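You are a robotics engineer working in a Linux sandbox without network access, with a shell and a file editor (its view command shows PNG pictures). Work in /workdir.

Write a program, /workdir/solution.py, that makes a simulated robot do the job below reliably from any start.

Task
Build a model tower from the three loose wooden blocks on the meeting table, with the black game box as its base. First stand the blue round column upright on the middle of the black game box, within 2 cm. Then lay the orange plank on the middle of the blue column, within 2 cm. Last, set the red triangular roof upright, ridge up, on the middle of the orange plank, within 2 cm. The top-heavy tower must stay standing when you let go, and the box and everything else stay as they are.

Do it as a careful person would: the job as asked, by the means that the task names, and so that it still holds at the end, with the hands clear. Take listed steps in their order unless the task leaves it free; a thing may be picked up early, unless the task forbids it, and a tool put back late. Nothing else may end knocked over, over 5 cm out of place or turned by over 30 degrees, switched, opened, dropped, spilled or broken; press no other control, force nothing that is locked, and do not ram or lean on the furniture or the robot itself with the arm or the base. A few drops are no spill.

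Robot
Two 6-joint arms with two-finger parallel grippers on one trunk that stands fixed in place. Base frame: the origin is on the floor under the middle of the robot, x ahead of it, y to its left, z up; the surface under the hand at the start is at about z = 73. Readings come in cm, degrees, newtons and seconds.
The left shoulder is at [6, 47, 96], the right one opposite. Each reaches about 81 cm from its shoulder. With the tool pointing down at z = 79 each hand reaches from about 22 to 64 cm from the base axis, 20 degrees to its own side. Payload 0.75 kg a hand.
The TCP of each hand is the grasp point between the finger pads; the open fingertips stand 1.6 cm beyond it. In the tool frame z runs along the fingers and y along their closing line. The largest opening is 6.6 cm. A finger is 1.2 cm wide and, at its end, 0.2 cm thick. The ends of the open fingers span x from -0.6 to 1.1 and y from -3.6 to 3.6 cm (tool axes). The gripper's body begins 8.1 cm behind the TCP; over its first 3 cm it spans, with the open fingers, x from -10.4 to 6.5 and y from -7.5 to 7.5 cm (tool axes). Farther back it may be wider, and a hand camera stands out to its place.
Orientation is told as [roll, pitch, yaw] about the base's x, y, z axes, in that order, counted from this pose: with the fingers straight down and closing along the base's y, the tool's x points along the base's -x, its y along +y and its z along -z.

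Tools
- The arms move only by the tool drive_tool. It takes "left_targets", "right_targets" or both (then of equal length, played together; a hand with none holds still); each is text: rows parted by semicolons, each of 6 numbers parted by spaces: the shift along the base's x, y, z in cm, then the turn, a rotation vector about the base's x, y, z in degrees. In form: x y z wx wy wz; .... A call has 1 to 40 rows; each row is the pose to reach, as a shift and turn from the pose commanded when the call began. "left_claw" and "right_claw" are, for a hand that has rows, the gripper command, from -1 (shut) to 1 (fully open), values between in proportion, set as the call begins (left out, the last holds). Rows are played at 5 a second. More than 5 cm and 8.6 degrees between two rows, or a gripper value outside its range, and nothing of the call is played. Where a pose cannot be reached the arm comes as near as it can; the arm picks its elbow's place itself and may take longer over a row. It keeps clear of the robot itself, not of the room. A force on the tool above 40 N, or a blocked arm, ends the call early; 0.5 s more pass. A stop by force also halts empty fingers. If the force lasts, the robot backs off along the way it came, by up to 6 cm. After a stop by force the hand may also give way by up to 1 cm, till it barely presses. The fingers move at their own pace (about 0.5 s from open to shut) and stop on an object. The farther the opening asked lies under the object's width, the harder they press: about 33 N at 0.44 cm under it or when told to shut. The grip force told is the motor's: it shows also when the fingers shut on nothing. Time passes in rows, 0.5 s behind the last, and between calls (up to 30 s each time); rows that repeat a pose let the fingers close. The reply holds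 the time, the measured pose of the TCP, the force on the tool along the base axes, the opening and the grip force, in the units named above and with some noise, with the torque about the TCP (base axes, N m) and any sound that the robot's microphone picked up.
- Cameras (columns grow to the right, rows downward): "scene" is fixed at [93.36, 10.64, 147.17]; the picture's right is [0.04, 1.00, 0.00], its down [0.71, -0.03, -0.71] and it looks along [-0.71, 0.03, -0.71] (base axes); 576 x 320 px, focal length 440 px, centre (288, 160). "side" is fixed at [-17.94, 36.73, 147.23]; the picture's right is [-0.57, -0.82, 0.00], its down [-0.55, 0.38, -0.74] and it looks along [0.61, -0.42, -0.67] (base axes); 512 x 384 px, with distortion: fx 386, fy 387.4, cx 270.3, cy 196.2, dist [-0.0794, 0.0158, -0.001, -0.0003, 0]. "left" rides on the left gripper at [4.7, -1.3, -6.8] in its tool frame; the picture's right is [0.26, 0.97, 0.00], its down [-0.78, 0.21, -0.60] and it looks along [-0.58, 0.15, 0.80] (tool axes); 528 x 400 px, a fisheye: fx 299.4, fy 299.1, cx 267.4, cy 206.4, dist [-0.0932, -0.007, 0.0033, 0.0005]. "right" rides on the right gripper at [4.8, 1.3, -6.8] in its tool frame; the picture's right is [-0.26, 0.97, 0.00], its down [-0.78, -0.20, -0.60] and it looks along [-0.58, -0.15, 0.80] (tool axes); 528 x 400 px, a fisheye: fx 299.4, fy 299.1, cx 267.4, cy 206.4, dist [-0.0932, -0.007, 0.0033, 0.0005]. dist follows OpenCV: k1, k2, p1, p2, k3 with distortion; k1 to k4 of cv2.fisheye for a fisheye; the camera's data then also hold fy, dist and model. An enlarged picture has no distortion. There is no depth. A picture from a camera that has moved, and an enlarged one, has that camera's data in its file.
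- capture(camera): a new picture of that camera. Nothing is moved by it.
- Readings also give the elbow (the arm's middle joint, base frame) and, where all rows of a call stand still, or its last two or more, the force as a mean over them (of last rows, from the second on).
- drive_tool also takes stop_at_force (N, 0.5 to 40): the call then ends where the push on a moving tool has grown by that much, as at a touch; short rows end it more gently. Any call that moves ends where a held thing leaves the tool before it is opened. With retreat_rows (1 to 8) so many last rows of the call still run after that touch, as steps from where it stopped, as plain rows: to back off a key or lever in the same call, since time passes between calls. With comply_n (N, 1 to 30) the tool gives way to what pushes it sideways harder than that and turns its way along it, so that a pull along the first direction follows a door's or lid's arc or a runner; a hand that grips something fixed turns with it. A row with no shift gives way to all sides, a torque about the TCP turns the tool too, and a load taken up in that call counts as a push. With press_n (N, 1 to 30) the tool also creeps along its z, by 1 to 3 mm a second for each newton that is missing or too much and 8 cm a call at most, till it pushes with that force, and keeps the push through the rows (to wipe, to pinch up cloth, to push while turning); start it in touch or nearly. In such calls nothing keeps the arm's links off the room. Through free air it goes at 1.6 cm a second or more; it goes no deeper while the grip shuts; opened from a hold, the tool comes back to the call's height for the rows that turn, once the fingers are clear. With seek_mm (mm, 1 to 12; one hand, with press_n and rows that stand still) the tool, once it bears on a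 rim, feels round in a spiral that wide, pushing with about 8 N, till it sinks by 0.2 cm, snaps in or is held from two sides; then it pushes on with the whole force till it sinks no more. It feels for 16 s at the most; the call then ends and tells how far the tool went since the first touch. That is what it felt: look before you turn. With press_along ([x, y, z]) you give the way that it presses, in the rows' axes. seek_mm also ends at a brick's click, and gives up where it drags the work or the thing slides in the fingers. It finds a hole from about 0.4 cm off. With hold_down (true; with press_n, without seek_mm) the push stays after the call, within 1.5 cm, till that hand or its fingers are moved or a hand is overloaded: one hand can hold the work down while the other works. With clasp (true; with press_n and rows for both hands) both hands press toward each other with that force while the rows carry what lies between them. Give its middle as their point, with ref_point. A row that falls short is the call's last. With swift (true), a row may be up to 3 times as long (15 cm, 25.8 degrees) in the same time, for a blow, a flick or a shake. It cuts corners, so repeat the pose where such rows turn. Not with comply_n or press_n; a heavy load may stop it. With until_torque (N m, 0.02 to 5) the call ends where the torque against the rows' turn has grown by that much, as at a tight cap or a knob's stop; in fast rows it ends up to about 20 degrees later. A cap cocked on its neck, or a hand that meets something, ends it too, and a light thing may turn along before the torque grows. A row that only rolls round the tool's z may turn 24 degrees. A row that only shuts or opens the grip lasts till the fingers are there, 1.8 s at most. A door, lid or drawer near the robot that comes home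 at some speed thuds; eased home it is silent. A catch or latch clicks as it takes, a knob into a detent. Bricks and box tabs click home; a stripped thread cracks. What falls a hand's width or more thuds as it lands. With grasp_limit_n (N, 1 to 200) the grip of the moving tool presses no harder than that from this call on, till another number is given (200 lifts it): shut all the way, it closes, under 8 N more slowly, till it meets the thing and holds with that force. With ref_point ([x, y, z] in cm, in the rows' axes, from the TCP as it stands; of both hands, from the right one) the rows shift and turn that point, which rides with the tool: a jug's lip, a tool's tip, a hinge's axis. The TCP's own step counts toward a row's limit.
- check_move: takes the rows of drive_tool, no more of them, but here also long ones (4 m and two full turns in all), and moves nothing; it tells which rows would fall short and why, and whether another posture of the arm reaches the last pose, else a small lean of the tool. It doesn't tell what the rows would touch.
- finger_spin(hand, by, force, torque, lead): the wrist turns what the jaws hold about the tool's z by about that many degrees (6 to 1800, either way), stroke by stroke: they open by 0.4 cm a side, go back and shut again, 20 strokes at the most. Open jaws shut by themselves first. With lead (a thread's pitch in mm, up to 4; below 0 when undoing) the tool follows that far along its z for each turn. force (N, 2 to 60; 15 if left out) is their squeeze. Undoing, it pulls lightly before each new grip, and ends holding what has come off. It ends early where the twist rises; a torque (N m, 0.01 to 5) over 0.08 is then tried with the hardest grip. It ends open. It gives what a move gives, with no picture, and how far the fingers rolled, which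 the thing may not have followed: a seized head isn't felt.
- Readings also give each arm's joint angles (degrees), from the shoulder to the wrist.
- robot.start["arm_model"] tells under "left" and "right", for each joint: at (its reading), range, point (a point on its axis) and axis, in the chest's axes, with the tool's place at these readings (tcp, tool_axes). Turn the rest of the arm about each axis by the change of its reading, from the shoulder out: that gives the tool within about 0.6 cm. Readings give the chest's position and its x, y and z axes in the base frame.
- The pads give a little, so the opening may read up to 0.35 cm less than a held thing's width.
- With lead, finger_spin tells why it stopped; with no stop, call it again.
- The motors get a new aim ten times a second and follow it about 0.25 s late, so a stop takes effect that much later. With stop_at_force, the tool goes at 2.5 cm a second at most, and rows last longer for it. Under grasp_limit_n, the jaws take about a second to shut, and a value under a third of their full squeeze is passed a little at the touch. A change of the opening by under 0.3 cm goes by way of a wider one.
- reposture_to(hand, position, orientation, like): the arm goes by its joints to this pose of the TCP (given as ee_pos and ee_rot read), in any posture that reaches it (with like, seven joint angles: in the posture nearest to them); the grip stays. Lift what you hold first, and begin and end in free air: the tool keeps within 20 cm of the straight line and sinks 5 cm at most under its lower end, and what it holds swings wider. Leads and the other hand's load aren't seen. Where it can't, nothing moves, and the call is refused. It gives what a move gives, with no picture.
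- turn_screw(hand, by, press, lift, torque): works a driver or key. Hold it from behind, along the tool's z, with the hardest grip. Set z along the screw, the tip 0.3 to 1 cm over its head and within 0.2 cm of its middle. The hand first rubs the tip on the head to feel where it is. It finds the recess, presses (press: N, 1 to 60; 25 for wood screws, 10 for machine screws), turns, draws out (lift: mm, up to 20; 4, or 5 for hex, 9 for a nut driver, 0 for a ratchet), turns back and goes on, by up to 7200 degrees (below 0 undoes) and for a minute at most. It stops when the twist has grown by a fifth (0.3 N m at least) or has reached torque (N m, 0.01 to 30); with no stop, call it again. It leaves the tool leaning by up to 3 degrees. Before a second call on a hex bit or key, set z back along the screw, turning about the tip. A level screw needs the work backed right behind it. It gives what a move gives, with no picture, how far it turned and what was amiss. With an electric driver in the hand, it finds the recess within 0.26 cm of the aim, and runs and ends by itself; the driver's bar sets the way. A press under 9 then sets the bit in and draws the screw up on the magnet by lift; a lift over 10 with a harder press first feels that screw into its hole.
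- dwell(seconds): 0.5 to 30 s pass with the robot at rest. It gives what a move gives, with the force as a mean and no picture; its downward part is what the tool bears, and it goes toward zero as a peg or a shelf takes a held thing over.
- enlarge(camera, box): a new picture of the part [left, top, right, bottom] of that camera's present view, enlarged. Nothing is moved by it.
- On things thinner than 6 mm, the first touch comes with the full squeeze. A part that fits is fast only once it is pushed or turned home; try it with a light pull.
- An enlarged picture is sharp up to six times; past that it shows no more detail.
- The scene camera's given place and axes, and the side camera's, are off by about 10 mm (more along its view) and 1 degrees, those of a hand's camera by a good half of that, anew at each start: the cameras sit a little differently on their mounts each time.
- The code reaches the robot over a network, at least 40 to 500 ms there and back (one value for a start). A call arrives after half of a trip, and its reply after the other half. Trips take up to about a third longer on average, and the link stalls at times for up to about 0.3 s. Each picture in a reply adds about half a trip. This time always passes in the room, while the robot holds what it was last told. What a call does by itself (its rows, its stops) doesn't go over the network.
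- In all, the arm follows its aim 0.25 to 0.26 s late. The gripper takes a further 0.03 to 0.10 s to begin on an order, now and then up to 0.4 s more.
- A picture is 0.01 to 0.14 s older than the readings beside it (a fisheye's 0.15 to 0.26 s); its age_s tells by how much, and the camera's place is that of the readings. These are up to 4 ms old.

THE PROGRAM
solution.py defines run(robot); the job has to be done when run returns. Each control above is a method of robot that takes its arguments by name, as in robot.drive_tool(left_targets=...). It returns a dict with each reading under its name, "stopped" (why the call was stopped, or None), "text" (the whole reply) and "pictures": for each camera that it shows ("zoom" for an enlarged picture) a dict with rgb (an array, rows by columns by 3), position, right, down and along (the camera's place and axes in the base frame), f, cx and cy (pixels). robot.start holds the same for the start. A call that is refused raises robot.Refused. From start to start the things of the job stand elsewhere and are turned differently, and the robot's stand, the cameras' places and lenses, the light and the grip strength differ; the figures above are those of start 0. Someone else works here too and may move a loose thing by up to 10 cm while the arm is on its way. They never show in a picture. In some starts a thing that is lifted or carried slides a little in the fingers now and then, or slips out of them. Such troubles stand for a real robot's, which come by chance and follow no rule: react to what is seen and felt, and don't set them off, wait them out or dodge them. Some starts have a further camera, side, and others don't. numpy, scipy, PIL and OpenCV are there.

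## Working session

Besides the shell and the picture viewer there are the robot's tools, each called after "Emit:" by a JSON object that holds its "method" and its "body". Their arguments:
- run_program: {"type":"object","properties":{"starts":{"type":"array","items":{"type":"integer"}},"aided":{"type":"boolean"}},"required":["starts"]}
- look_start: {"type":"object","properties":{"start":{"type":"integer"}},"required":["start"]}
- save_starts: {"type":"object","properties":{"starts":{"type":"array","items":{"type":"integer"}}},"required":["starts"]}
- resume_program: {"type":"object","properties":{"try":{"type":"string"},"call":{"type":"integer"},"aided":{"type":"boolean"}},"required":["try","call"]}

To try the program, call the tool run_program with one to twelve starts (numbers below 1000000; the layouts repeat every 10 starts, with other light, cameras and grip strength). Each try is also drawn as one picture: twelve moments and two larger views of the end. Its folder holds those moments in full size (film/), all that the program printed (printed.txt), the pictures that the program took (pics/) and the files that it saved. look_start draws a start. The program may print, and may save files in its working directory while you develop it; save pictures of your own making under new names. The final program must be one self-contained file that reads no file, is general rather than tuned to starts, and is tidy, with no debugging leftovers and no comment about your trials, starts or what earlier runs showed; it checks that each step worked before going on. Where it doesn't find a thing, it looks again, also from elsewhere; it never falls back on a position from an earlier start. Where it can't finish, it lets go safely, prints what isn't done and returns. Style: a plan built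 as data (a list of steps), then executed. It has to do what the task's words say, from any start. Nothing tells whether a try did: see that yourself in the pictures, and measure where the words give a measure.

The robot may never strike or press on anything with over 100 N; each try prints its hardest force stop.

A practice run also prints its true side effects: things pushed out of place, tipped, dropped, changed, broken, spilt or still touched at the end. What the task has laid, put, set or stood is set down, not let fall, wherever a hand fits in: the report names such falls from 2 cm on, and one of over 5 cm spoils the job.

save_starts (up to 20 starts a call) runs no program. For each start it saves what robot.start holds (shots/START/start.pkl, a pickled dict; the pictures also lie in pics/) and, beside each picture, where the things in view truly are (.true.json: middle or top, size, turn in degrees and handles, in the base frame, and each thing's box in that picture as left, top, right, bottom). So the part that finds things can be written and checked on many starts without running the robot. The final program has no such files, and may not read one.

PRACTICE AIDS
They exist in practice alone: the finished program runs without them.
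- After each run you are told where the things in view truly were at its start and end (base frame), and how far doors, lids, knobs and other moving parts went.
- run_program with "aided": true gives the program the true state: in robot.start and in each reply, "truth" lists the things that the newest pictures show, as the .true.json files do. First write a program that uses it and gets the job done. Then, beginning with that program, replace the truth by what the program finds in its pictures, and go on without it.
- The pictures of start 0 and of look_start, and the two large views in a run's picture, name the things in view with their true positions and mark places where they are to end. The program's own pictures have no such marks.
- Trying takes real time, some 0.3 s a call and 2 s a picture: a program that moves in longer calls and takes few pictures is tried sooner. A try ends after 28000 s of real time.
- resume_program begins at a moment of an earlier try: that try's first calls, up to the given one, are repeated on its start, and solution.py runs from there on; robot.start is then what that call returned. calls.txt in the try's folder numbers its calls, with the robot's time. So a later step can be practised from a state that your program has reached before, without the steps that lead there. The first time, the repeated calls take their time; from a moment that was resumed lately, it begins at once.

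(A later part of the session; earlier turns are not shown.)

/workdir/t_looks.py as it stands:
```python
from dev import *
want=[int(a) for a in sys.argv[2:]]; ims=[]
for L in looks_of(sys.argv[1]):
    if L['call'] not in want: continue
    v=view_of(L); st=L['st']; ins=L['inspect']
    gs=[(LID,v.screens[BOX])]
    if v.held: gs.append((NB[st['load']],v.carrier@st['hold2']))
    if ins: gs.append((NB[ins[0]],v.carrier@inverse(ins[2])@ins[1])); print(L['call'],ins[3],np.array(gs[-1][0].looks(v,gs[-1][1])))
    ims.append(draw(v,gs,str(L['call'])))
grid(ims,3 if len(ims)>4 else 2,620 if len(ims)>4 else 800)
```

Emit:
{"method": "run_program", "body": {"starts": [0,1], "aided": true}}

```text
start 0: the program ran to its end; ended at 175 s after 149 calls; force stops 0; side effects: none; picture: runs/006_start0/film.png
truly, at the start (base frame, cm): toy column middle [42.4, 24.5, 75.5], turned 152.0 degrees; game box middle [44.4, 1.1, 75.0], turned 140.0 degrees; toy plank middle [49.8, 18.2, 74.0], turned -135.0 degrees; toy roof middle [26.0, -12.6, 74.7], turned -135.0 degrees; torn carton front flap middle [54.8, 61.5, 96.6], turned to 100.0 degrees (shut 0.0, open 130.0); bag of wetsuits middle [72.7, 52.0, 91.3], turned -118.0 degrees; torn carton middle [72.7, 52.0, 83.0], turned -118.0 degrees
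truly, at the end (base frame, cm): toy column middle [44.5, 1.3, 79.5], turned 160.0 degrees; game box middle [44.4, 1.1, 75.0], turned 140.0 degrees; toy plank middle [44.4, 1.3, 83.0], turned -71.0 degrees; toy roof middle [44.8, 1.3, 85.7], turned 79.0 degrees; torn carton front flap middle [54.8, 61.5, 96.6], turned to 100.0 degrees (shut 0.0, open 130.0)
truly, parts that move: torn carton front flap turns from 0 (shut) to 130 (open) degrees: 100 at the start, 100 to 100 on the way, 100 at the end
route r worst 0.0 top 104
 96    look r lid 99/113 roll -1.7 off [-0.  -0.2 -0.2] [-3.  -1.7  1.4] sd 0.51 
 96      inspect red roof True credit 0.82 shown 1.00 pinch [ 1.43  0.18 11.96] err [ 0.08 -0.32  0.05] tilt 0.0/0
107      eased, miss [ 0.01 -0.03  0.2  -0.18 -0.16  0.05]
109    look r lid  roll -1.5 off [ 0.  -0.2 -0.1] [-2.3 -1.2  1. ] sd 0.64 
109      inspect red roof True credit 0.78 shown 1.00 pinch [0.93 0.09 3.97] err [ 0.19 -0.23  0.05] tilt 0.0/0
112      eased, miss [-0.03 -0.03 -0.07 -0.22  0.25 -0.02]
114    look r lid  roll -1.4 off [-0.  -0.2 -0. ] [-2.2 -1.2  1. ] sd 0.60 
114      inspect red roof True credit 0.83 shown 1.00 pinch [0.02 0.08 1.34] err [ 0.23 -0.26  0.05] tilt 0.0/0
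115    shut 3.89
117    look r lid  roll -1.3 off [-0.  -0.2 -0. ] [-2.4 -1.   1. ] sd 0.55 load [0.86, 0.92] w 3.89 mid [ 0.37 -0.01  1.17] err [ 0.23 -0.37  0.01] tilt 0.5/0
117   place [44.2  1.  85.2] yaw -102 lean -23 d 54.5 q [ 15.  54. 143.]
117   vantage [-6.5  -1.66  0.  ]
117   route r worst 0.6 top 89
121    look r lid 144/152 roll -3.2 off [ 0.1 -0.6 -0.3] [-1.3  0.2 -0. ] sd 0.38 load [1.0, 0.87] w 3.89 mid [ 0.39 -0.01  1.21] err [ 0.37 -0.62  0.18] tilt 4.1/6
121      inspect orange plank True credit 0.95 shown 0.98 pinch [-0.32  7.37  7.24] err [ 0.31 -0.26 -0.  ] tilt 0.0/0
121   route r worst 0.9 top 89
124    look r lid 192/193 roll -2.5 off [ 0.1 -0.5 -0.5] [-2.4 -0.6 -0.5] sd 0.32 load [0.95, 0.95] w 3.89 mid [ 0.38 -0.01  1.21] err [ 0.24 -0.23 -0.07] tilt 3.7/4
129      eased, miss [-0.01  0.02 -0.02 -0.39  0.2   0.2 ]
131    look r lid 174/202 roll -3.1 off [-0.2 -0.4 -0.7] [-2.5 -0.2 -0.3] sd 0.22 load [0.91, 0.93] w 3.89 mid [ 0.38 -0.01  1.22] err [ 0.12 -0.14 -0.07] tilt 0.0/1
133      eased, miss [-0.1  -0.04  0.09 -0.31  0.16 -0.01]
135    look r lid 162/195 roll -3.2 off [-0.2 -0.3 -0.7] [-2.5 -0.1 -0.3] sd 0.19 load [0.87, 0.88] w 3.89 mid [ 0.38 -0.01  1.21] err [ 0.18 -0.09 -0.04] tilt 0.3/1
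138    touch_down True gap 0.29 moved [ 0.08  0.01 -0.2   0.26 -0.17 -0.2 ]
142    look r lid 263/277 roll -2.4 off [-0.1 -0.4 -0.6] [-3.  -0.8 -0.5] sd 0.29 
142      inspect red roof True credit 0.92 shown 1.00 pinch [ 2.36 -0.14  9.13] err [-0.01 -0.1   0.05] tilt 0.0/0
142   PUT [0.21, 0.35, 0.18]
142   route r worst 1.1 top 101
149 survey {'me box': ([44.2, 0.9, 77.0], 138, 0), 'column': ([44.3, 1.1, 77.0], 178, 0), ' plank': ([44.5, 0.8, 82.0], 107, 0), 'd roof': ([44.6, 1.0, 84.0], -102, 0)} cpu 36
149 cpu 36 extra pics None

start 1: the program ran to its end; ended at 268 s after 212 calls; force stops 0; side effects: none; picture: runs/006_start1/film.png
truly, at the start (base frame, cm): toy column middle [43.4, 6.8, 75.5], turned -172.0 degrees; game box middle [52.3, -6.1, 75.0], turned -135.0 degrees; toy plank middle [52.6, 17.1, 74.0], turned -135.0 degrees; toy roof middle [25.5, -14.7, 74.7], turned -135.0 degrees; torn carton front flap middle [54.8, 61.5, 96.6], turned to 100.0 degrees (shut 0.0, open 130.0)
truly, at the end (base frame, cm): toy column middle [52.6, -6.0, 79.5], turned 175.0 degrees; game box middle [52.3, -6.1, 75.0], turned -135.0 degrees; toy plank middle [52.6, -6.1, 83.0], turned -133.0 degrees; toy roof middle [52.9, -5.4, 85.7], turned 60.0 degrees; torn carton front flap middle [54.8, 61.5, 96.6], turned to 100.0 degrees (shut 0.0, open 130.0)
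truly, parts that move: torn carton front flap turns from 0 (shut) to 130 (open) degrees: 100 at the start, 100 to 100 on the way, 100 at the end
8  0.09 -0.03 -0.29]
170    look r lid  roll 1.7 off [ 1.  -0.5  0.4] [-3.2 -0.3  1. ] sd 0.55 
170      inspect red roof True credit 0.88 shown 1.00 pinch [-0.08 -0.03  1.39] err [-0.23  0.08  0.05] tilt 0.0/0
171    shut 3.89
173    look r lid  roll 1.8 off [ 1.  -0.5  0.6] [-3.7  0.   1.1] sd 0.52 load [0.84, 0.84] w 3.89 mid [0.16 0.03 1.23] err [-0.16  0.09  0.02] tilt 0.2/0
173   place [52.9 -5.5 85.4] yaw -123 lean -23 d 55.0 q [  9.  52. 158.]
173   vantage [ 1.75 -8.3   0.  ]
173   route r worst 0.6 top 89
179    look r lid 36/103 36/103 36/103.................. roll 1.2 off [ 0.9 -0.3  0.1] [1.5 0.6 0.6] sd 0.69 load [0.89, 0.88] w 3.89 mid [0.23 0.03 1.19] err [ 0.37 -0.51  0.67] tilt 0.2/6
179      inspect orange plank True credit 0.60 shown 0.99 pinch [-6.07 -6.47  8.5 ] err [0.41 0.45 0.  ] tilt 0.0/0
Trouble: the orange plank is no longer where it was put.
179   place [53.4 -4.9 85.3] yaw -120 lean -24 d 55.7 q [ 10.  54. 155.]
179   vantage [ 2.15 -8.21  0.  ]
179   route r worst 0.6 top 90
184    look r lid 46/113 46/113 46/113.................. roll 1.0 off [ 0.9 -0.3 -0.2] [0.7 0.5 0.3] sd 0.69 load [0.83, 0.87] w 3.89 mid [0.26 0.03 1.17] err [ 0.4  -0.45  0.36] tilt 1.7/7
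184      inspect orange plank True credit 0.65 shown 0.96 pinch [-4.91 -6.82  9.12] err [0.38 0.4  0.  ] tilt 0.0/0
184   route r worst 1.6 top 91
187    look r lid 126/136 roll 1.7 off [ 0.6 -0.8 -0.5] [-1.8  2.1  0.3] sd 0.38 load [0.98, 0.93] w 3.89 mid [0.26 0.03 1.19] err [-0.05 -0.71 -0.01] tilt 4.3/7
191      eased, miss [ 0.01  0.04 -0.14  0.06  0.16  0.15]
193    look r lid 158/160 roll 1.2 off [ 0.4 -0.3 -0.6] [-2.3  2.3  0.4] sd 0.26 load [1.0, 1.0] w 3.89 mid [0.28 0.03 1.2 ] err [-0.12 -0.37 -0.01] tilt 1.4/2
197      eased, miss [ 0.07  0.12  0.39  0.28 -0.42 -0.12]
199    look r lid 145/148 roll 0.9 off [ 0.3 -0.1 -0.6] [-2.6  2.3  0.3] sd 0.21 load [0.96, 0.94] w 3.89 mid [0.29 0.04 1.18] err [-0.1  -0.35 -0.03] tilt 1.2/2
200    touch_down True gap -0.05 moved [ 0.03  0.01  0.02  0.1  -0.15 -0.04]
204    look r lid 243/254 roll 1.4 off [ 0.5 -0.4 -0.6] [-3.1  1.9 -0. ] sd 0.28 
204      inspect red roof True credit 0.93 shown 1.00 pinch [2.56 0.1  8.46] err [-0.08 -0.13  0.05] tilt 0.0/0
204   PUT [0.12, 0.78, 0.17]
204   route r worst 1.6 top 101
212 survey {'me box': ([52.7, -5.5, 77.0], -135, 0), 'column': ([52.8, -5.5, 77.0], 155, 0), ' plank': ([53.3, -5.0, 82.0], 49, 0), 'd roof': ([53.2, -4.9, 84.0], -122, 0)} cpu 57
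212 cpu 57 extra pics None
```

View /workdir/runs/006_start0/film.png

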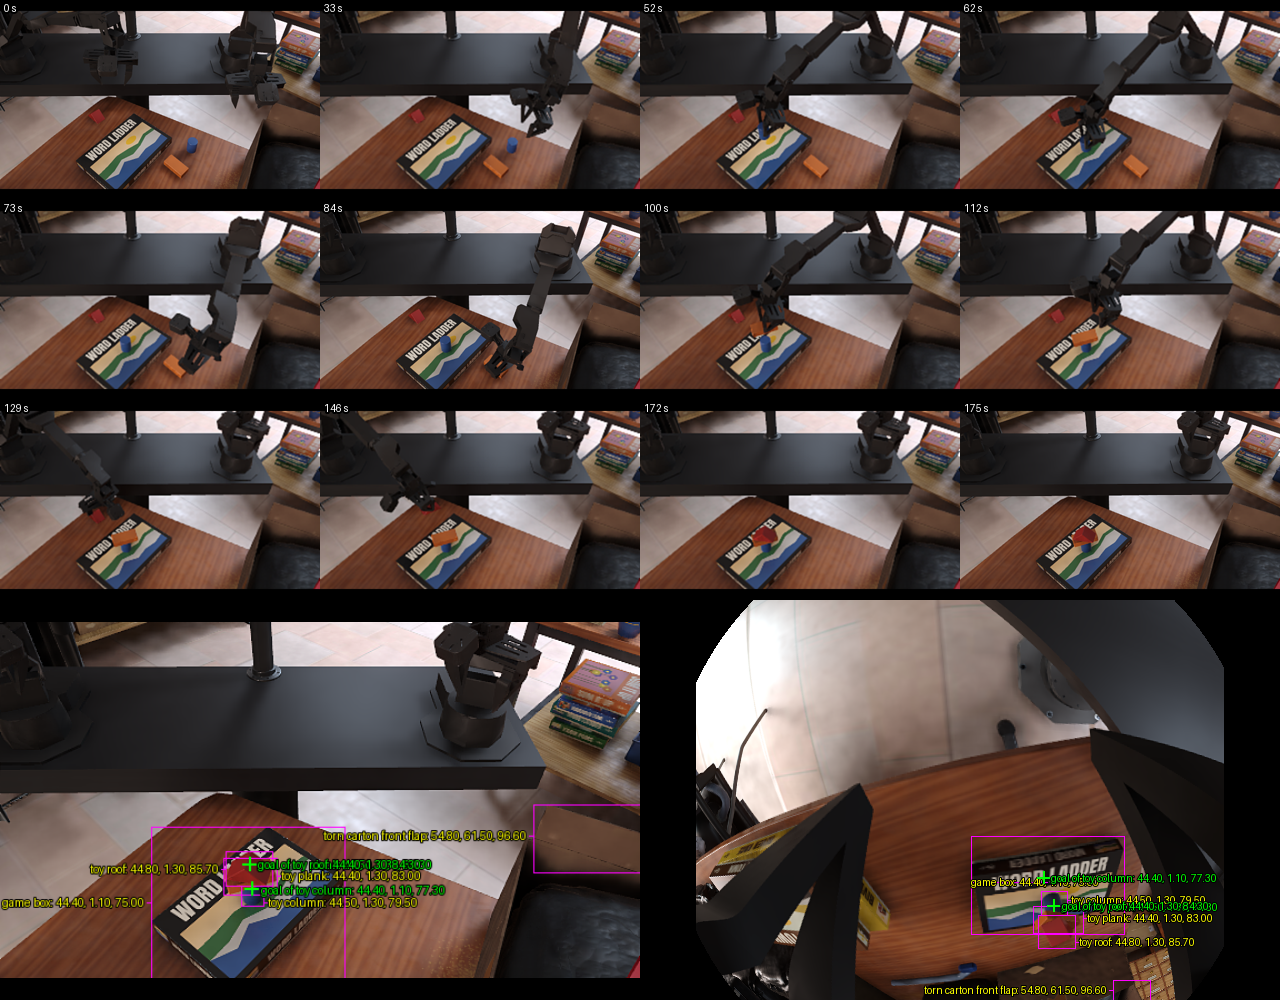

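```bash
cd /workdir; head -60 runs/006_start0/printed.txt | cut -c1-210; echo; head -105 runs/006_start1/printed.txt | cut -c1-210
```

```text
  0 survey {'me box': ([44.2, 0.9, 77.0], 138, 0), 'd roof': ([25.3, -12.2, 73.0], 42, 0), ' plank': ([50.4, 17.2, 73.0], 51, 0), 'column': ([42.9, 24.3, 73.0], 0, 0)} cpu 24
  0 LEG blue column left cost 0.2 skew 0 [42.9 24.3 75.5] yaw -80 lean 22 d 38.7 q [-38.  31.  89.] 
  0   route r worst 103.8 top 101
  1   route l worst 10.3 top 96
  4    look l lid 339/386 roll 6.1 off [ 0.2 -0.3 -0.5] [1.7 0.1 0.1] sd 0.36 
  4      inspect blue column True credit 0.73 shown 1.00 pinch [-0.86  4.03 11.21] err [-0.27  0.06 -0.  ] tilt 0.0/0
 11      eased, miss [-0.01 -0.    0.02  0.03  0.11 -0.29]
 13    look l lid 316/361 roll 6.9 off [ 0.2 -0.3 -0.3] [ 1.5  0.4 -0.1] sd 0.34 
 13      inspect blue column True credit 0.75 shown 1.00 pinch [-0.34  0.87  5.19] err [-0.18  0.13 -0.  ] tilt 0.0/0
 16      eased, miss [-0.08 -0.02  0.01  0.12  0.04 -0.02]
 18    look l lid 215/356 roll 7.1 off [ 0.2 -0.3 -0.3] [ 1.4  0.6 -0.2] sd 0.35 
 18      inspect blue column True credit 0.65 shown 1.00 pinch [ 0.05 -0.16  2.33] err [-0.18  0.19 -0.  ] tilt 0.0/0
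 19    shut 3.44
 21    look l lid 178/273 roll 7.1 off [ 0.1 -0.4 -0.3] [ 1.3  0.7 -0.2] sd 0.35 load [0.49, 0.65, 0.65, 0.59, 0.42, 0.46, 0.67, 0.65, 0.53, 0.56, 0.54, 0.57, 0.65, 0.62, 0.46, 0.67, 0.52, 0.46, 0.65, 0.52, 0.5
 21   place [44.3  0.7 79.3] yaw -72 lean 21 d 53.3 q [-12.  46.  31.]
 21   route l worst 0.1 top 83
 24    look l lid 166/171 roll 5.9 off [-0.4 -0.8 -0. ] [-0.  -1.1  0.4] sd 0.18 load [0.81, 0.88] w 3.44 mid [0.44 0.01 0.87] err [-0.    0.11  0.16] tilt 0.8/1
 30      eased, miss [ 0.03 -0.04  0.14 -0.18 -0.03  0.16]
 32    look l lid 143/150 roll 6.2 off [-0.5 -0.9 -0.2] [ 0.2 -1.3  0.5] sd 0.10 load [0.83, 0.81] w 3.44 mid [0.44 0.01 0.88] err [-0.08  0.11  0.06] tilt 0.5/1
 36      eased, miss [-0.05 -0.24  0.22 -0.42 -0.09 -0.23]
 38    look l lid 129/132 roll 6.2 off [-0.5 -0.9 -0.2] [ 0.3 -1.2  0.5] sd 0.08 load [0.77, 0.77] w 3.44 mid [0.44 0.01 0.88] err [-0.12  0.    0.03] tilt 0.7/1
 40    touch_down True gap 0.21 moved [ 0.02  0.01 -0.09 -0.09 -0.01  0.02]
 44    look l lid 241/253 roll 6.0 off [-0.2 -0.7 -0.1] [ 0.6 -1.3  0.5] sd 0.15 
 44      inspect blue column True credit 0.77 shown 1.00 pinch [ 1.68 -4.41  9.79] err [-0.12 -0.06 -0.  ] tilt 0.0/0
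 44   PUT [0.14, inf, inf]
 44 LEG orange plank left cost 1.4 skew 0 [50.4 17.2 74. ] yaw -129 lean 23 d 54.8 q [-23.  70. 113.] 
 44   route l worst 1.1 top 87
 47    look l lid 285/290 roll 3.9 off [ 0.1 -0.6 -0.7] [ 3.3 -1.3 -0.6] sd 0.35 
 47      inspect orange plank True credit 0.91 shown 1.00 pinch [4.42 0.24 9.31] err [ 0.05  0.09 -0.  ] tilt 0.0/0
 54      eased, miss [ 0.03 -0.04 -0.    0.3  -0.06  0.08]
 56    look l lid 178/230 roll 4.4 off [ 0.1 -0.5 -0.7] [ 3.3 -1.1 -0.7] sd 0.39 
 56      inspect orange plank True credit 0.96 shown 1.00 pinch [1.06 0.16 3.53] err [ 0.18  0.23 -0.  ] tilt 0.0/0
 59      eased, miss [ 0.02 -0.07 -0.06  0.53  0.08 -0.09]
 63    look l lid 119/228 119/228 119/228............ roll 4.4 off [ 0.2 -0.4 -0.5] [ 3.  -1.1 -0.6] sd 0.47 
 63      inspect orange plank True credit 0.97 shown 1.00 pinch [0.02 0.08 0.98] err [ 0.26  0.17 -0.  ] tilt 0.0/0
 64    shut 3.89
 68    look l lid 91/175 91/175 91/175.................. roll 4.5 off [ 0.2 -0.4 -0.6] [ 3.3 -1.4 -0.5] sd 0.47 load [0.85, 0.98] w 3.89 mid [ 0.3  -0.02  1.1 ] err [ 0.22  0.05 -0.05] tilt 1.0/0
 68   place [44.2  1.1 83. ] yaw -72 lean 22 d 53.4 q [-12.  50.  31.]
 68   vantage [-8.58 -2.73  0.  ]
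 68   route l worst 0.6 top 87
 71    look l lid 182/189 roll 5.9 off [-0.5 -0.8  0. ] [ 0.1 -1.   0.5] sd 0.24 load [0.68, 0.76] w 3.89 mid [0.36 0.04 1.18] err [-0.03 -0.05  0.25] tilt 6.5/3
 71      inspect blue column True credit 0.61 shown 1.00 pinch [ 9.4   2.86 12.73] err [-0.02 -0.   -0.  ] tilt 0.0/0
 71   route l worst 0.3 top 90
 74    look l lid 75/77 roll 5.5 off [-0.2 -0.6 -0.1] [ 0.3 -1.4  0.5] sd 0.29 load [0.79, 0.83] w 3.89 mid [0.37 0.02 1.26] err [0.06 0.13 0.21] tilt 1.6/4
 79      eased, miss [-0.06  0.05 -0.03  0.32 -0.02  0.22]
 81    look l lid 96/98 roll 5.7 off [-0.3 -0.7 -0.1] [ 0.3 -1.2  0.5] sd 0.21 load [0.91, 0.67] w 3.89 mid [0.39 0.01 1.32] err [0.   0.06 0.06] tilt 1.0/2
 85      eased, miss [-0.05 -0.17  0.42 -0.11 -0.37 -0.17]
 87    look l lid 91/96 roll 5.8 off [-0.3 -0.8 -0.2] [ 0.3 -1.2  0.5] sd 0.17 load [0.92, 0.91] w 3.89 mid [0.4  0.   1.33] err [ 0.04  0.03 -0.05] tilt 0.6/2
 88    touch_down True gap -0.00 moved [ 0.02 -0.1   0.02 -0.15 -0.14  0.04]
 92    look l lid 208/218 roll 5.6 off [-0.1 -0.6 -0.2] [ 0.8 -1.4  0.6] sd 0.23 
 92      inspect orange plank True credit 0.80 shown 1.00 pinch [ 4.89 -0.43  8.87] err [-0.   -0.06 -0.  ] tilt 0.0/0
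 92   PUT [0.21, 0.09, inf]
 92 LEG red roof right cost 2.6 skew 0 [ 25.3 -12.2  74.3] yaw 42 lean -22 d 47.9 q [ 6. 71. 13.] 
 92   route l worst 0.0 top 101
 93   route r worst 0.0 top 104
 96    look r lid 99/113 roll -1.7 off [-0.  -0.2 -0.2] [-3.  -1.7  1.4] sd 0.51 
 96      inspect red roof True credit 0.82 shown 1.00 pinch [ 1.43  0.18 11.96] err [ 0.08 -0.32  0.05] tilt 0.0/0
107      eased, miss [ 0.01 -0.03  0.2  -0.18 -0.16  0.05]
109    look r lid  roll -1.5 off [ 0.  -0.2 -0.1] [-2.3 -1.2  1. ] sd 0.64 
109      inspect red roof True credit 0.78 shown 1.00 pinch [0.93 0.09 3.97] err [ 0.19 -0.23  0.05] tilt 0.0/0

  0 survey {'me box': ([52.7, -5.5, 77.0], -135, 0), 'd roof': ([25.7, -14.1, 73.0], 46, 0), ' plank': ([52.9, 17.9, 73.0], 44, 0), 'column': ([43.8, 7.5, 73.0], 0, 0)} cpu 24
  0 LEG blue column right cost 1.1 skew 0 [43.8  7.5 75.5] yaw 30 lean 37 d 55.3 q [-34.  34.  55.] 
  0   route l worst 5.1 top 101
  1   route r worst 0.0 top 102
  4    look r lid 166/256 roll 0.0 off [ 0.9 -0.5  0.1] [-2.1 -0.7 -1.6] sd 0.42 
  4      inspect blue column True credit 0.84 shown 1.00 pinch [-4.5  -2.14  9.95] err [-0.39 -0.24  0.  ] tilt 0.0/0
 10      eased, miss [-0.04  0.1   0.06  0.09  0.06 -0.16]
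 14    look r lid 56/141 56/141 56/141.................. roll 0.1 off [ 1.  -0.5 -0.1] [-1.8 -0.7 -1.5] sd 0.57 
 14      inspect blue column True credit 0.78 shown 1.00 pinch [-1.39 -0.74  4.69] err [-0.47 -0.4   0.  ] tilt 0.0/0
 17      eased, miss [-0.01  0.01 -0.04  0.23 -0.21  0.09]
 19    look r lid 31/62 31/62 31/62.. roll 0.0 off [ 1.  -0.5 -0.2] [-1.9 -0.7 -1.5] sd 0.57 
 19      inspect blue column True credit 0.56 shown 1.00 pinch [-0.03  0.09  2.48] err [-0.35 -0.5   0.  ] tilt 0.0/0
 20    shut 3.47
 22    look r lid 7/43 7/43 7/43.. roll -0.1 off [ 1.1 -0.4 -0.2] [-2.  -0.7 -1.6] sd 0.60 load [0.6, 0.59, 0.57, 0.62, 0.54, 0.61, 0.62, 0.57, 0.61, 0.58, 0.55, 0.52, 0.65, 0.55, 0.32, 0.62, 0.48, 0.52, 0.54, 
 22   place [52.7 -5.5 79.5] yaw 16 lean 37 d 51.9 q [-37.  33.  58.]
 22   route r worst 0.0 top 83
 25    look r lid 176/178 roll 0.2 off [ 1.1 -0.1 -0.2] [-3.4  0.3 -2.1] sd 0.12 load [0.78, 0.79] w 3.47 mid [ 0.36 -0.01  1.07] err [-0.16 -0.13  0.03] tilt 4.7/4
 31      eased, miss [ 0.1   0.09  0.18  0.59 -0.23 -0.1 ]
 33    look r lid 164/168 roll 0.1 off [ 1.2 -0.  -0.1] [-3.2  0.3 -2.3] sd 0.08 load [0.7, 0.68, 0.68, 0.66, 0.68, 0.7, 0.7, 0.68, 0.68, 0.63, 0.7, 0.69, 0.7, 0.72, 0.28, 0.71, 0.53, 0.58, 0.68, 0.65, 0.7, 0.3
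 35      eased, miss [-0.05  0.06  0.   -0.38  0.16 -0.11]
 37    look r lid 159/161 roll 0.0 off [ 1.2 -0.  -0.2] [-3.2  0.2 -2.3] sd 0.07 load [0.61, 0.62, 0.61, 0.62, 0.62, 0.62, 0.63, 0.62, 0.62, 0.61, 0.61, 0.61, 0.62, 0.58, 0.24, 0.61, 0.41, 0.62, 0.62, 0.45, 0.3
 39    touch_down True gap 0.42 moved [ 0.03 -0.03 -0.35  0.11 -0.31  0.19]
 43    look r lid 235/242 roll 0.1 off [ 1.4 -0.2 -0.1] [-3.3 -0.2 -2.3] sd 0.11 
 43      inspect blue column True credit 0.84 shown 1.00 pinch [4.88 4.79 7.91] err [ 0.09 -0.01 -0.  ] tilt 0.0/0
 43   PUT [0.39, inf, inf]
 43 LEG orange plank left cost 4.7 skew 0 [52.9 17.9 74. ] yaw 44 lean 45 d 53.8 q [  50.   67. -117.] 
 43   route r worst 0.0 top 101
 44   route l worst 4.6 top 103
 47    look l lid 38/42 roll -2.3 off [-0.1  0.3 -0.1] [-0.1  0.4  0.2] sd 0.49 
 47      inspect orange plank True credit 0.70 shown 1.00 pinch [-6.53  0.76  7.5 ] err [-0.04 -0.03 -0.  ] tilt 0.0/0
 57      eased, miss [ 0.02 -0.16  0.29 -0.17 -0.21 -0.12]
 59    look l lid  roll -2.1 off [-0.   0.3 -0.1] [-0.   0.2  0.1] sd 0.61 
 59      inspect orange plank True credit 0.75 shown 1.00 pinch [-2.06  0.17  2.75] err [-0.02 -0.    0.  ] tilt 0.0/0
 62      eased, miss [ 0.   -0.04 -0.14 -0.03 -0.04 -0.25]
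 64    look l lid  roll -2.0 off [-0.   0.3 -0.1] [-0.4  0.5  0.1] sd 0.59 
 64      inspect orange plank True credit 0.83 shown 1.00 pinch [0.16 0.02 1.1 ] err [-0.08 -0.07  0.  ] tilt 0.0/0
 65    shut 3.89
 67    look l lid  roll -2.0 off [ 0.   0.4 -0.1] [-0.7  0.9  0.1] sd 0.55 load [0.78, 0.95] w 3.89 mid [0.44 0.05 1.11] err [-0.06  0.02  0.01] tilt 1.7/0
 67   place [53.1 -5.6 83.1] yaw -43 lean 43 d 56.6 q [  9.  29. -12.]
 67   vantage [3.96 8.62 0.  ]
 67   route l worst 0.3 top 87
 70    look l lid 92/105 roll -2.7 off [0.3 0.5 0.4] [-0.5 -0.3 -0.1] sd 0.27 load [0.81, 0.75] w 3.89 mid [0.46 0.06 1.09] err [ 0.1  -0.22  0.05] tilt 2.4/3
 70      inspect blue column True credit 0.71 shown 1.00 pinch [ 0.36 -9.92  9.43] err [-0.1 -0.2 -0. ] tilt 0.0/0
 70   route l worst 1.4 top 87
 73    look l lid 62/67 roll -2.7 off [0.3 0.4 0.3] [-0.6 -0.3 -0.2] sd 0.37 load [0.67, 0.6, 0.63, 0.88] w 3.89 mid [ 0.22 -0.01  1.22] err [ 0.26 -0.52  0.03] tilt 24.8/2
Trouble: the orange plank could not be brought onto its place.
 74   place None
 74   place [35.9  6.  77.2] yaw 31 lean -23 d 52.6 q [-23.  69. -66.]
 74   route l worst 0.5 top 96
 77    look l lid 64/73 roll -2.3 off [0.2 0.3 0.3] [-1.1  0.   0.4] sd 0.39 load [0.56, 0.82] w 3.89 mid [0.   0.04 1.16] err [ 0.24  0.17 -0.39] tilt 87.3/67
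 84      eased, miss [ 0.    0.04  0.14  0.12 -0.19 -0.03]
 86    look l lid  roll -2.2 off [0.2 0.3 0.2] [-0.8  0.   0.3] sd 0.54 load [0.81, 0.82] w 3.89 mid [0.   0.04 1.16] err [ 0.11  0.17 -0.46] tilt 90.2/70
 88      eased, miss [-0.09  0.03  0.08  0.12  0.26  0.09]
 90    look l lid  roll -2.2 off [0.2 0.3 0.2] [-0.8  0.   0.3] sd 0.56 load [0.77, 0.82] w 3.89 mid [-0.1   0.08  1.4 ] err [ 0.09  0.24 -0.68] tilt 89.8/69
 91    touch_down True gap 0.12 moved [ 0.02 -0.04 -0.02 -0.15 -0.08  0.08]
 95    look l lid 99/109 roll -2.2 off [0.2 0.3 0.1] [-1.4  0.1  0.5] sd 0.37 
 95      inspect orange plank True credit 0.53 shown 1.00 pinch [-8.82  1.68  2.85] err [3.06 0.57 3.  ] tilt 90.0/0
 95   PUT [0.28, inf, inf]
 95   route l worst 5.1 top 101
102 survey {'me box': ([52.7, -5.5, 77.0], -135, 0), 'd roof': ([25.7, -14.1, 73.0], 46, 0), ' plank': ([33.2, 4.3, 73.0], 30, 0), 'column': ([52.9, -5.7, 77.0], 155, 0)} cpu 47
102 LEG orange plank right cost 1.4 skew 0 [33.2  4.3 74. ] yaw 30 lean 22 d 51.8 q [-21.  40.  52.] 
102   route r worst 0.3 top 103
105    look r lid 147/231 roll 0.5 off [ 1.  -0.5  0.3] [-3.  -0.7 -1.4] sd 0.51 
105      inspect orange plank True credit 0.85 shown 1.00 pinch [-3.99 -0.31 10.19] err [-0.31 -0.08 -0.  ] tilt 0.0/0
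113      eased, miss [-0.03  0.01 -0.01 -0.14 -0.15  0.22]
115    look r lid 92/154 roll 0.4 off [ 1.  -0.4  0.1] [-3.  -0.5 -1.2] sd 0.53 
115      inspect orange plank True credit 0.91 shown 1.00 pinch [-1.16  0.15  3.76] err [-0.18  0.02 -0.  ] tilt 0.0/0
119      eased, miss [ 0.06  0.   -0.03 -0.04  0.    0.17]
121    look r lid 70/112 roll 0.4 off [ 1.  -0.3  0.1] [-3.  -0.2 -1.1] sd 0.53 
121      inspect orange plank True credit 0.75 shown 1.00 pinch [-0.25  0.13  1.01] err [-0.03  0.09 -0.  ] tilt 0.0/0
122    shut 3.89
124    look r lid 20/49 20/49 20/49.. roll 0.4 off [ 1.  -0.3  0.2] [-3.1 -0.1 -1.1] sd 0.50 load [0.78, 0.94] w 3.89 mid [0.44 0.03 0.85] err [-0.47  0.    0.19] tilt 0.9/0
124   place [53.  -5.6 82.8] yaw 45 lean 23 d 55.2 q [ 1. 50. -4.]
124   vantage [ 4.2  -8.51  0.  ]
124   route r worst 0.1 top 87
128    look r lid 113/126 roll 1.0 off [ 0.  -0.1 -0.2] [-3.8  1.  -0.6] sd 0.31 load [0.92, 0.92] w 3.89 mid [0.47 0.02 0.85] err [-0.38 -0.29  0.28] tilt 3.3/5
128      inspect blue column True credit 0.65 shown 1.00 pinch [-6.49  6.5  10.91] err [-0.19 -0.03 -0.  ] tilt 0.0/0
128   route r worst 0.8 top 88
131    look r lid 57/60 roll 1.3 off [ 0.3 -0.2 -0.4] [-3.7  0.6 -0.8] sd 0.31 load [0.96, 0.97] w 3.89 mid [0.47 0.02 0.86] err [-0.25 -0.2   0.09] tilt 1.6/4
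135      eased, miss [ 0.01  0.07 -0.05 -0.14 -0.3  -0.18]
137    look r lid 58/61 roll 1.2 off [ 0.4 -0.2 -0.3] [-3.6  0.5 -0.9] sd 0.25 load [0.93, 0.93] w 3.89 mid [0.47 0.02 0.88] err [-0.26 -0.23  0.04] tilt 0.4/2
138      eased, miss [-0.11  0.07 -0.06  0.12  0.14  0.07]
140    look r lid 60/63 roll 1.2 off [ 0.4 -0.2 -0.3] [-3.7  0.5 -1. ] sd 0.22 load [0.94, 0.94] w 3.89 mid [0.47 0.02 0.88] err [-0.23 -0.21  0.05] tilt 0.4/2
143    touch_down True gap 0.42 moved [ 0.15  0.09 -0.35  0.35 -0.53 -0.05]
147    look r lid 179/184 roll 0.8 off [ 0.5 -0.1 -0.4] [-4.2  1.5 -0.6] sd 0.23 
147      inspect orange plank True credit 0.96 shown 1.00 pinch [-4.57  0.18  7.06] err [-0.1  -0.17 -0.  ] tilt 0.0/0
147   PUT [0.12, 0.09, inf]
147 LEG red roof right cost 2.7 skew 0 [ 25.7 -14.1  74.3] yaw 46 lean -22 d 46.6 q [ 4. 70.  9.] 
147   route r worst 0.0 top 89
150    look r lid 141/149 roll 1.9 off [ 1.1 -0.7  0.1] [-3.7 -0.5  1.1] sd 0.28 
150      inspect red roof True credit 0.74 shown 1.00 pinch [ 1.64 -1.09 12.02] err [-0.15  0.08  0.05] tilt 0.0/0
162      eased, miss [ 0.05  0.08  0.17  0.25 -0.06  0.12]
164    look r lid  roll 1.7 off [ 1.  -0.6  0.2] [-3.1 -0.2  1. ] sd 0.54 
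164      inspect red roof True credit 0.85 shown 1.00 pinch [ 1.17 -0.07  4.19] err [-0.24  0.07  0.05] tilt 0.0/0
168      eased, miss [-0.02  0.05  0.08  0.09 -0.03 -0.29]
170    look r lid  roll 1.7 off [ 1.  -0.5  0.4] [-3.2 -0.3  1. ] sd 0.55 
170      inspect red roof True credit 0.88 shown 1.00 pinch [-0.08 -0.03  1.39] err [-0.23  0.08  0.05] tilt 0.0/0
171    shut 3.89
173    look r lid  roll 1.8 off [ 1.  -0.5  0.6] [-3.7  0.   1.1] sd 0.52 load [0.84, 0.84] w 3.89 mid [0.16 0.03 1.23] err [-0.16  0.09  0.02] tilt 0.2/0
173   place [52.9 -5.5 85.4] yaw -123 lean -23 d 55.0 q [  9.  52. 158.]
173   vantage [ 1.75 -8.3   0.  ]
173   route r worst 0.6 top 89
179    look r lid 36/103 36/103 36/103.................. roll 1.2 off [ 0.9 -0.3  0.1] [1.5 0.6 0.6] sd 0.69 load [0.89, 0.88] w 3.89 mid [0.23 0.03 1.19] err [ 0.37 -0.51  0.67] tilt 0.2/6
179      inspect orange plank True credit 0.60 shown 0.99 pinch [-6.07 -6.47  8.5 ] err [0.41 0.45 0.  ] tilt 0.0/0
Trouble: the orange plank is no longer where it was put.
```

```bash
cd /workdir && OMP_NUM_THREADS=1 python t_looks.py 006_start1 14 37 70 73 77 179
```

```text
14 0.7804878048780488 [1.   0.85 0.59]
70 0.70886075 [1.   0.98 1.19]
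179 0.60330576 [0.99 1.   3.35]
```

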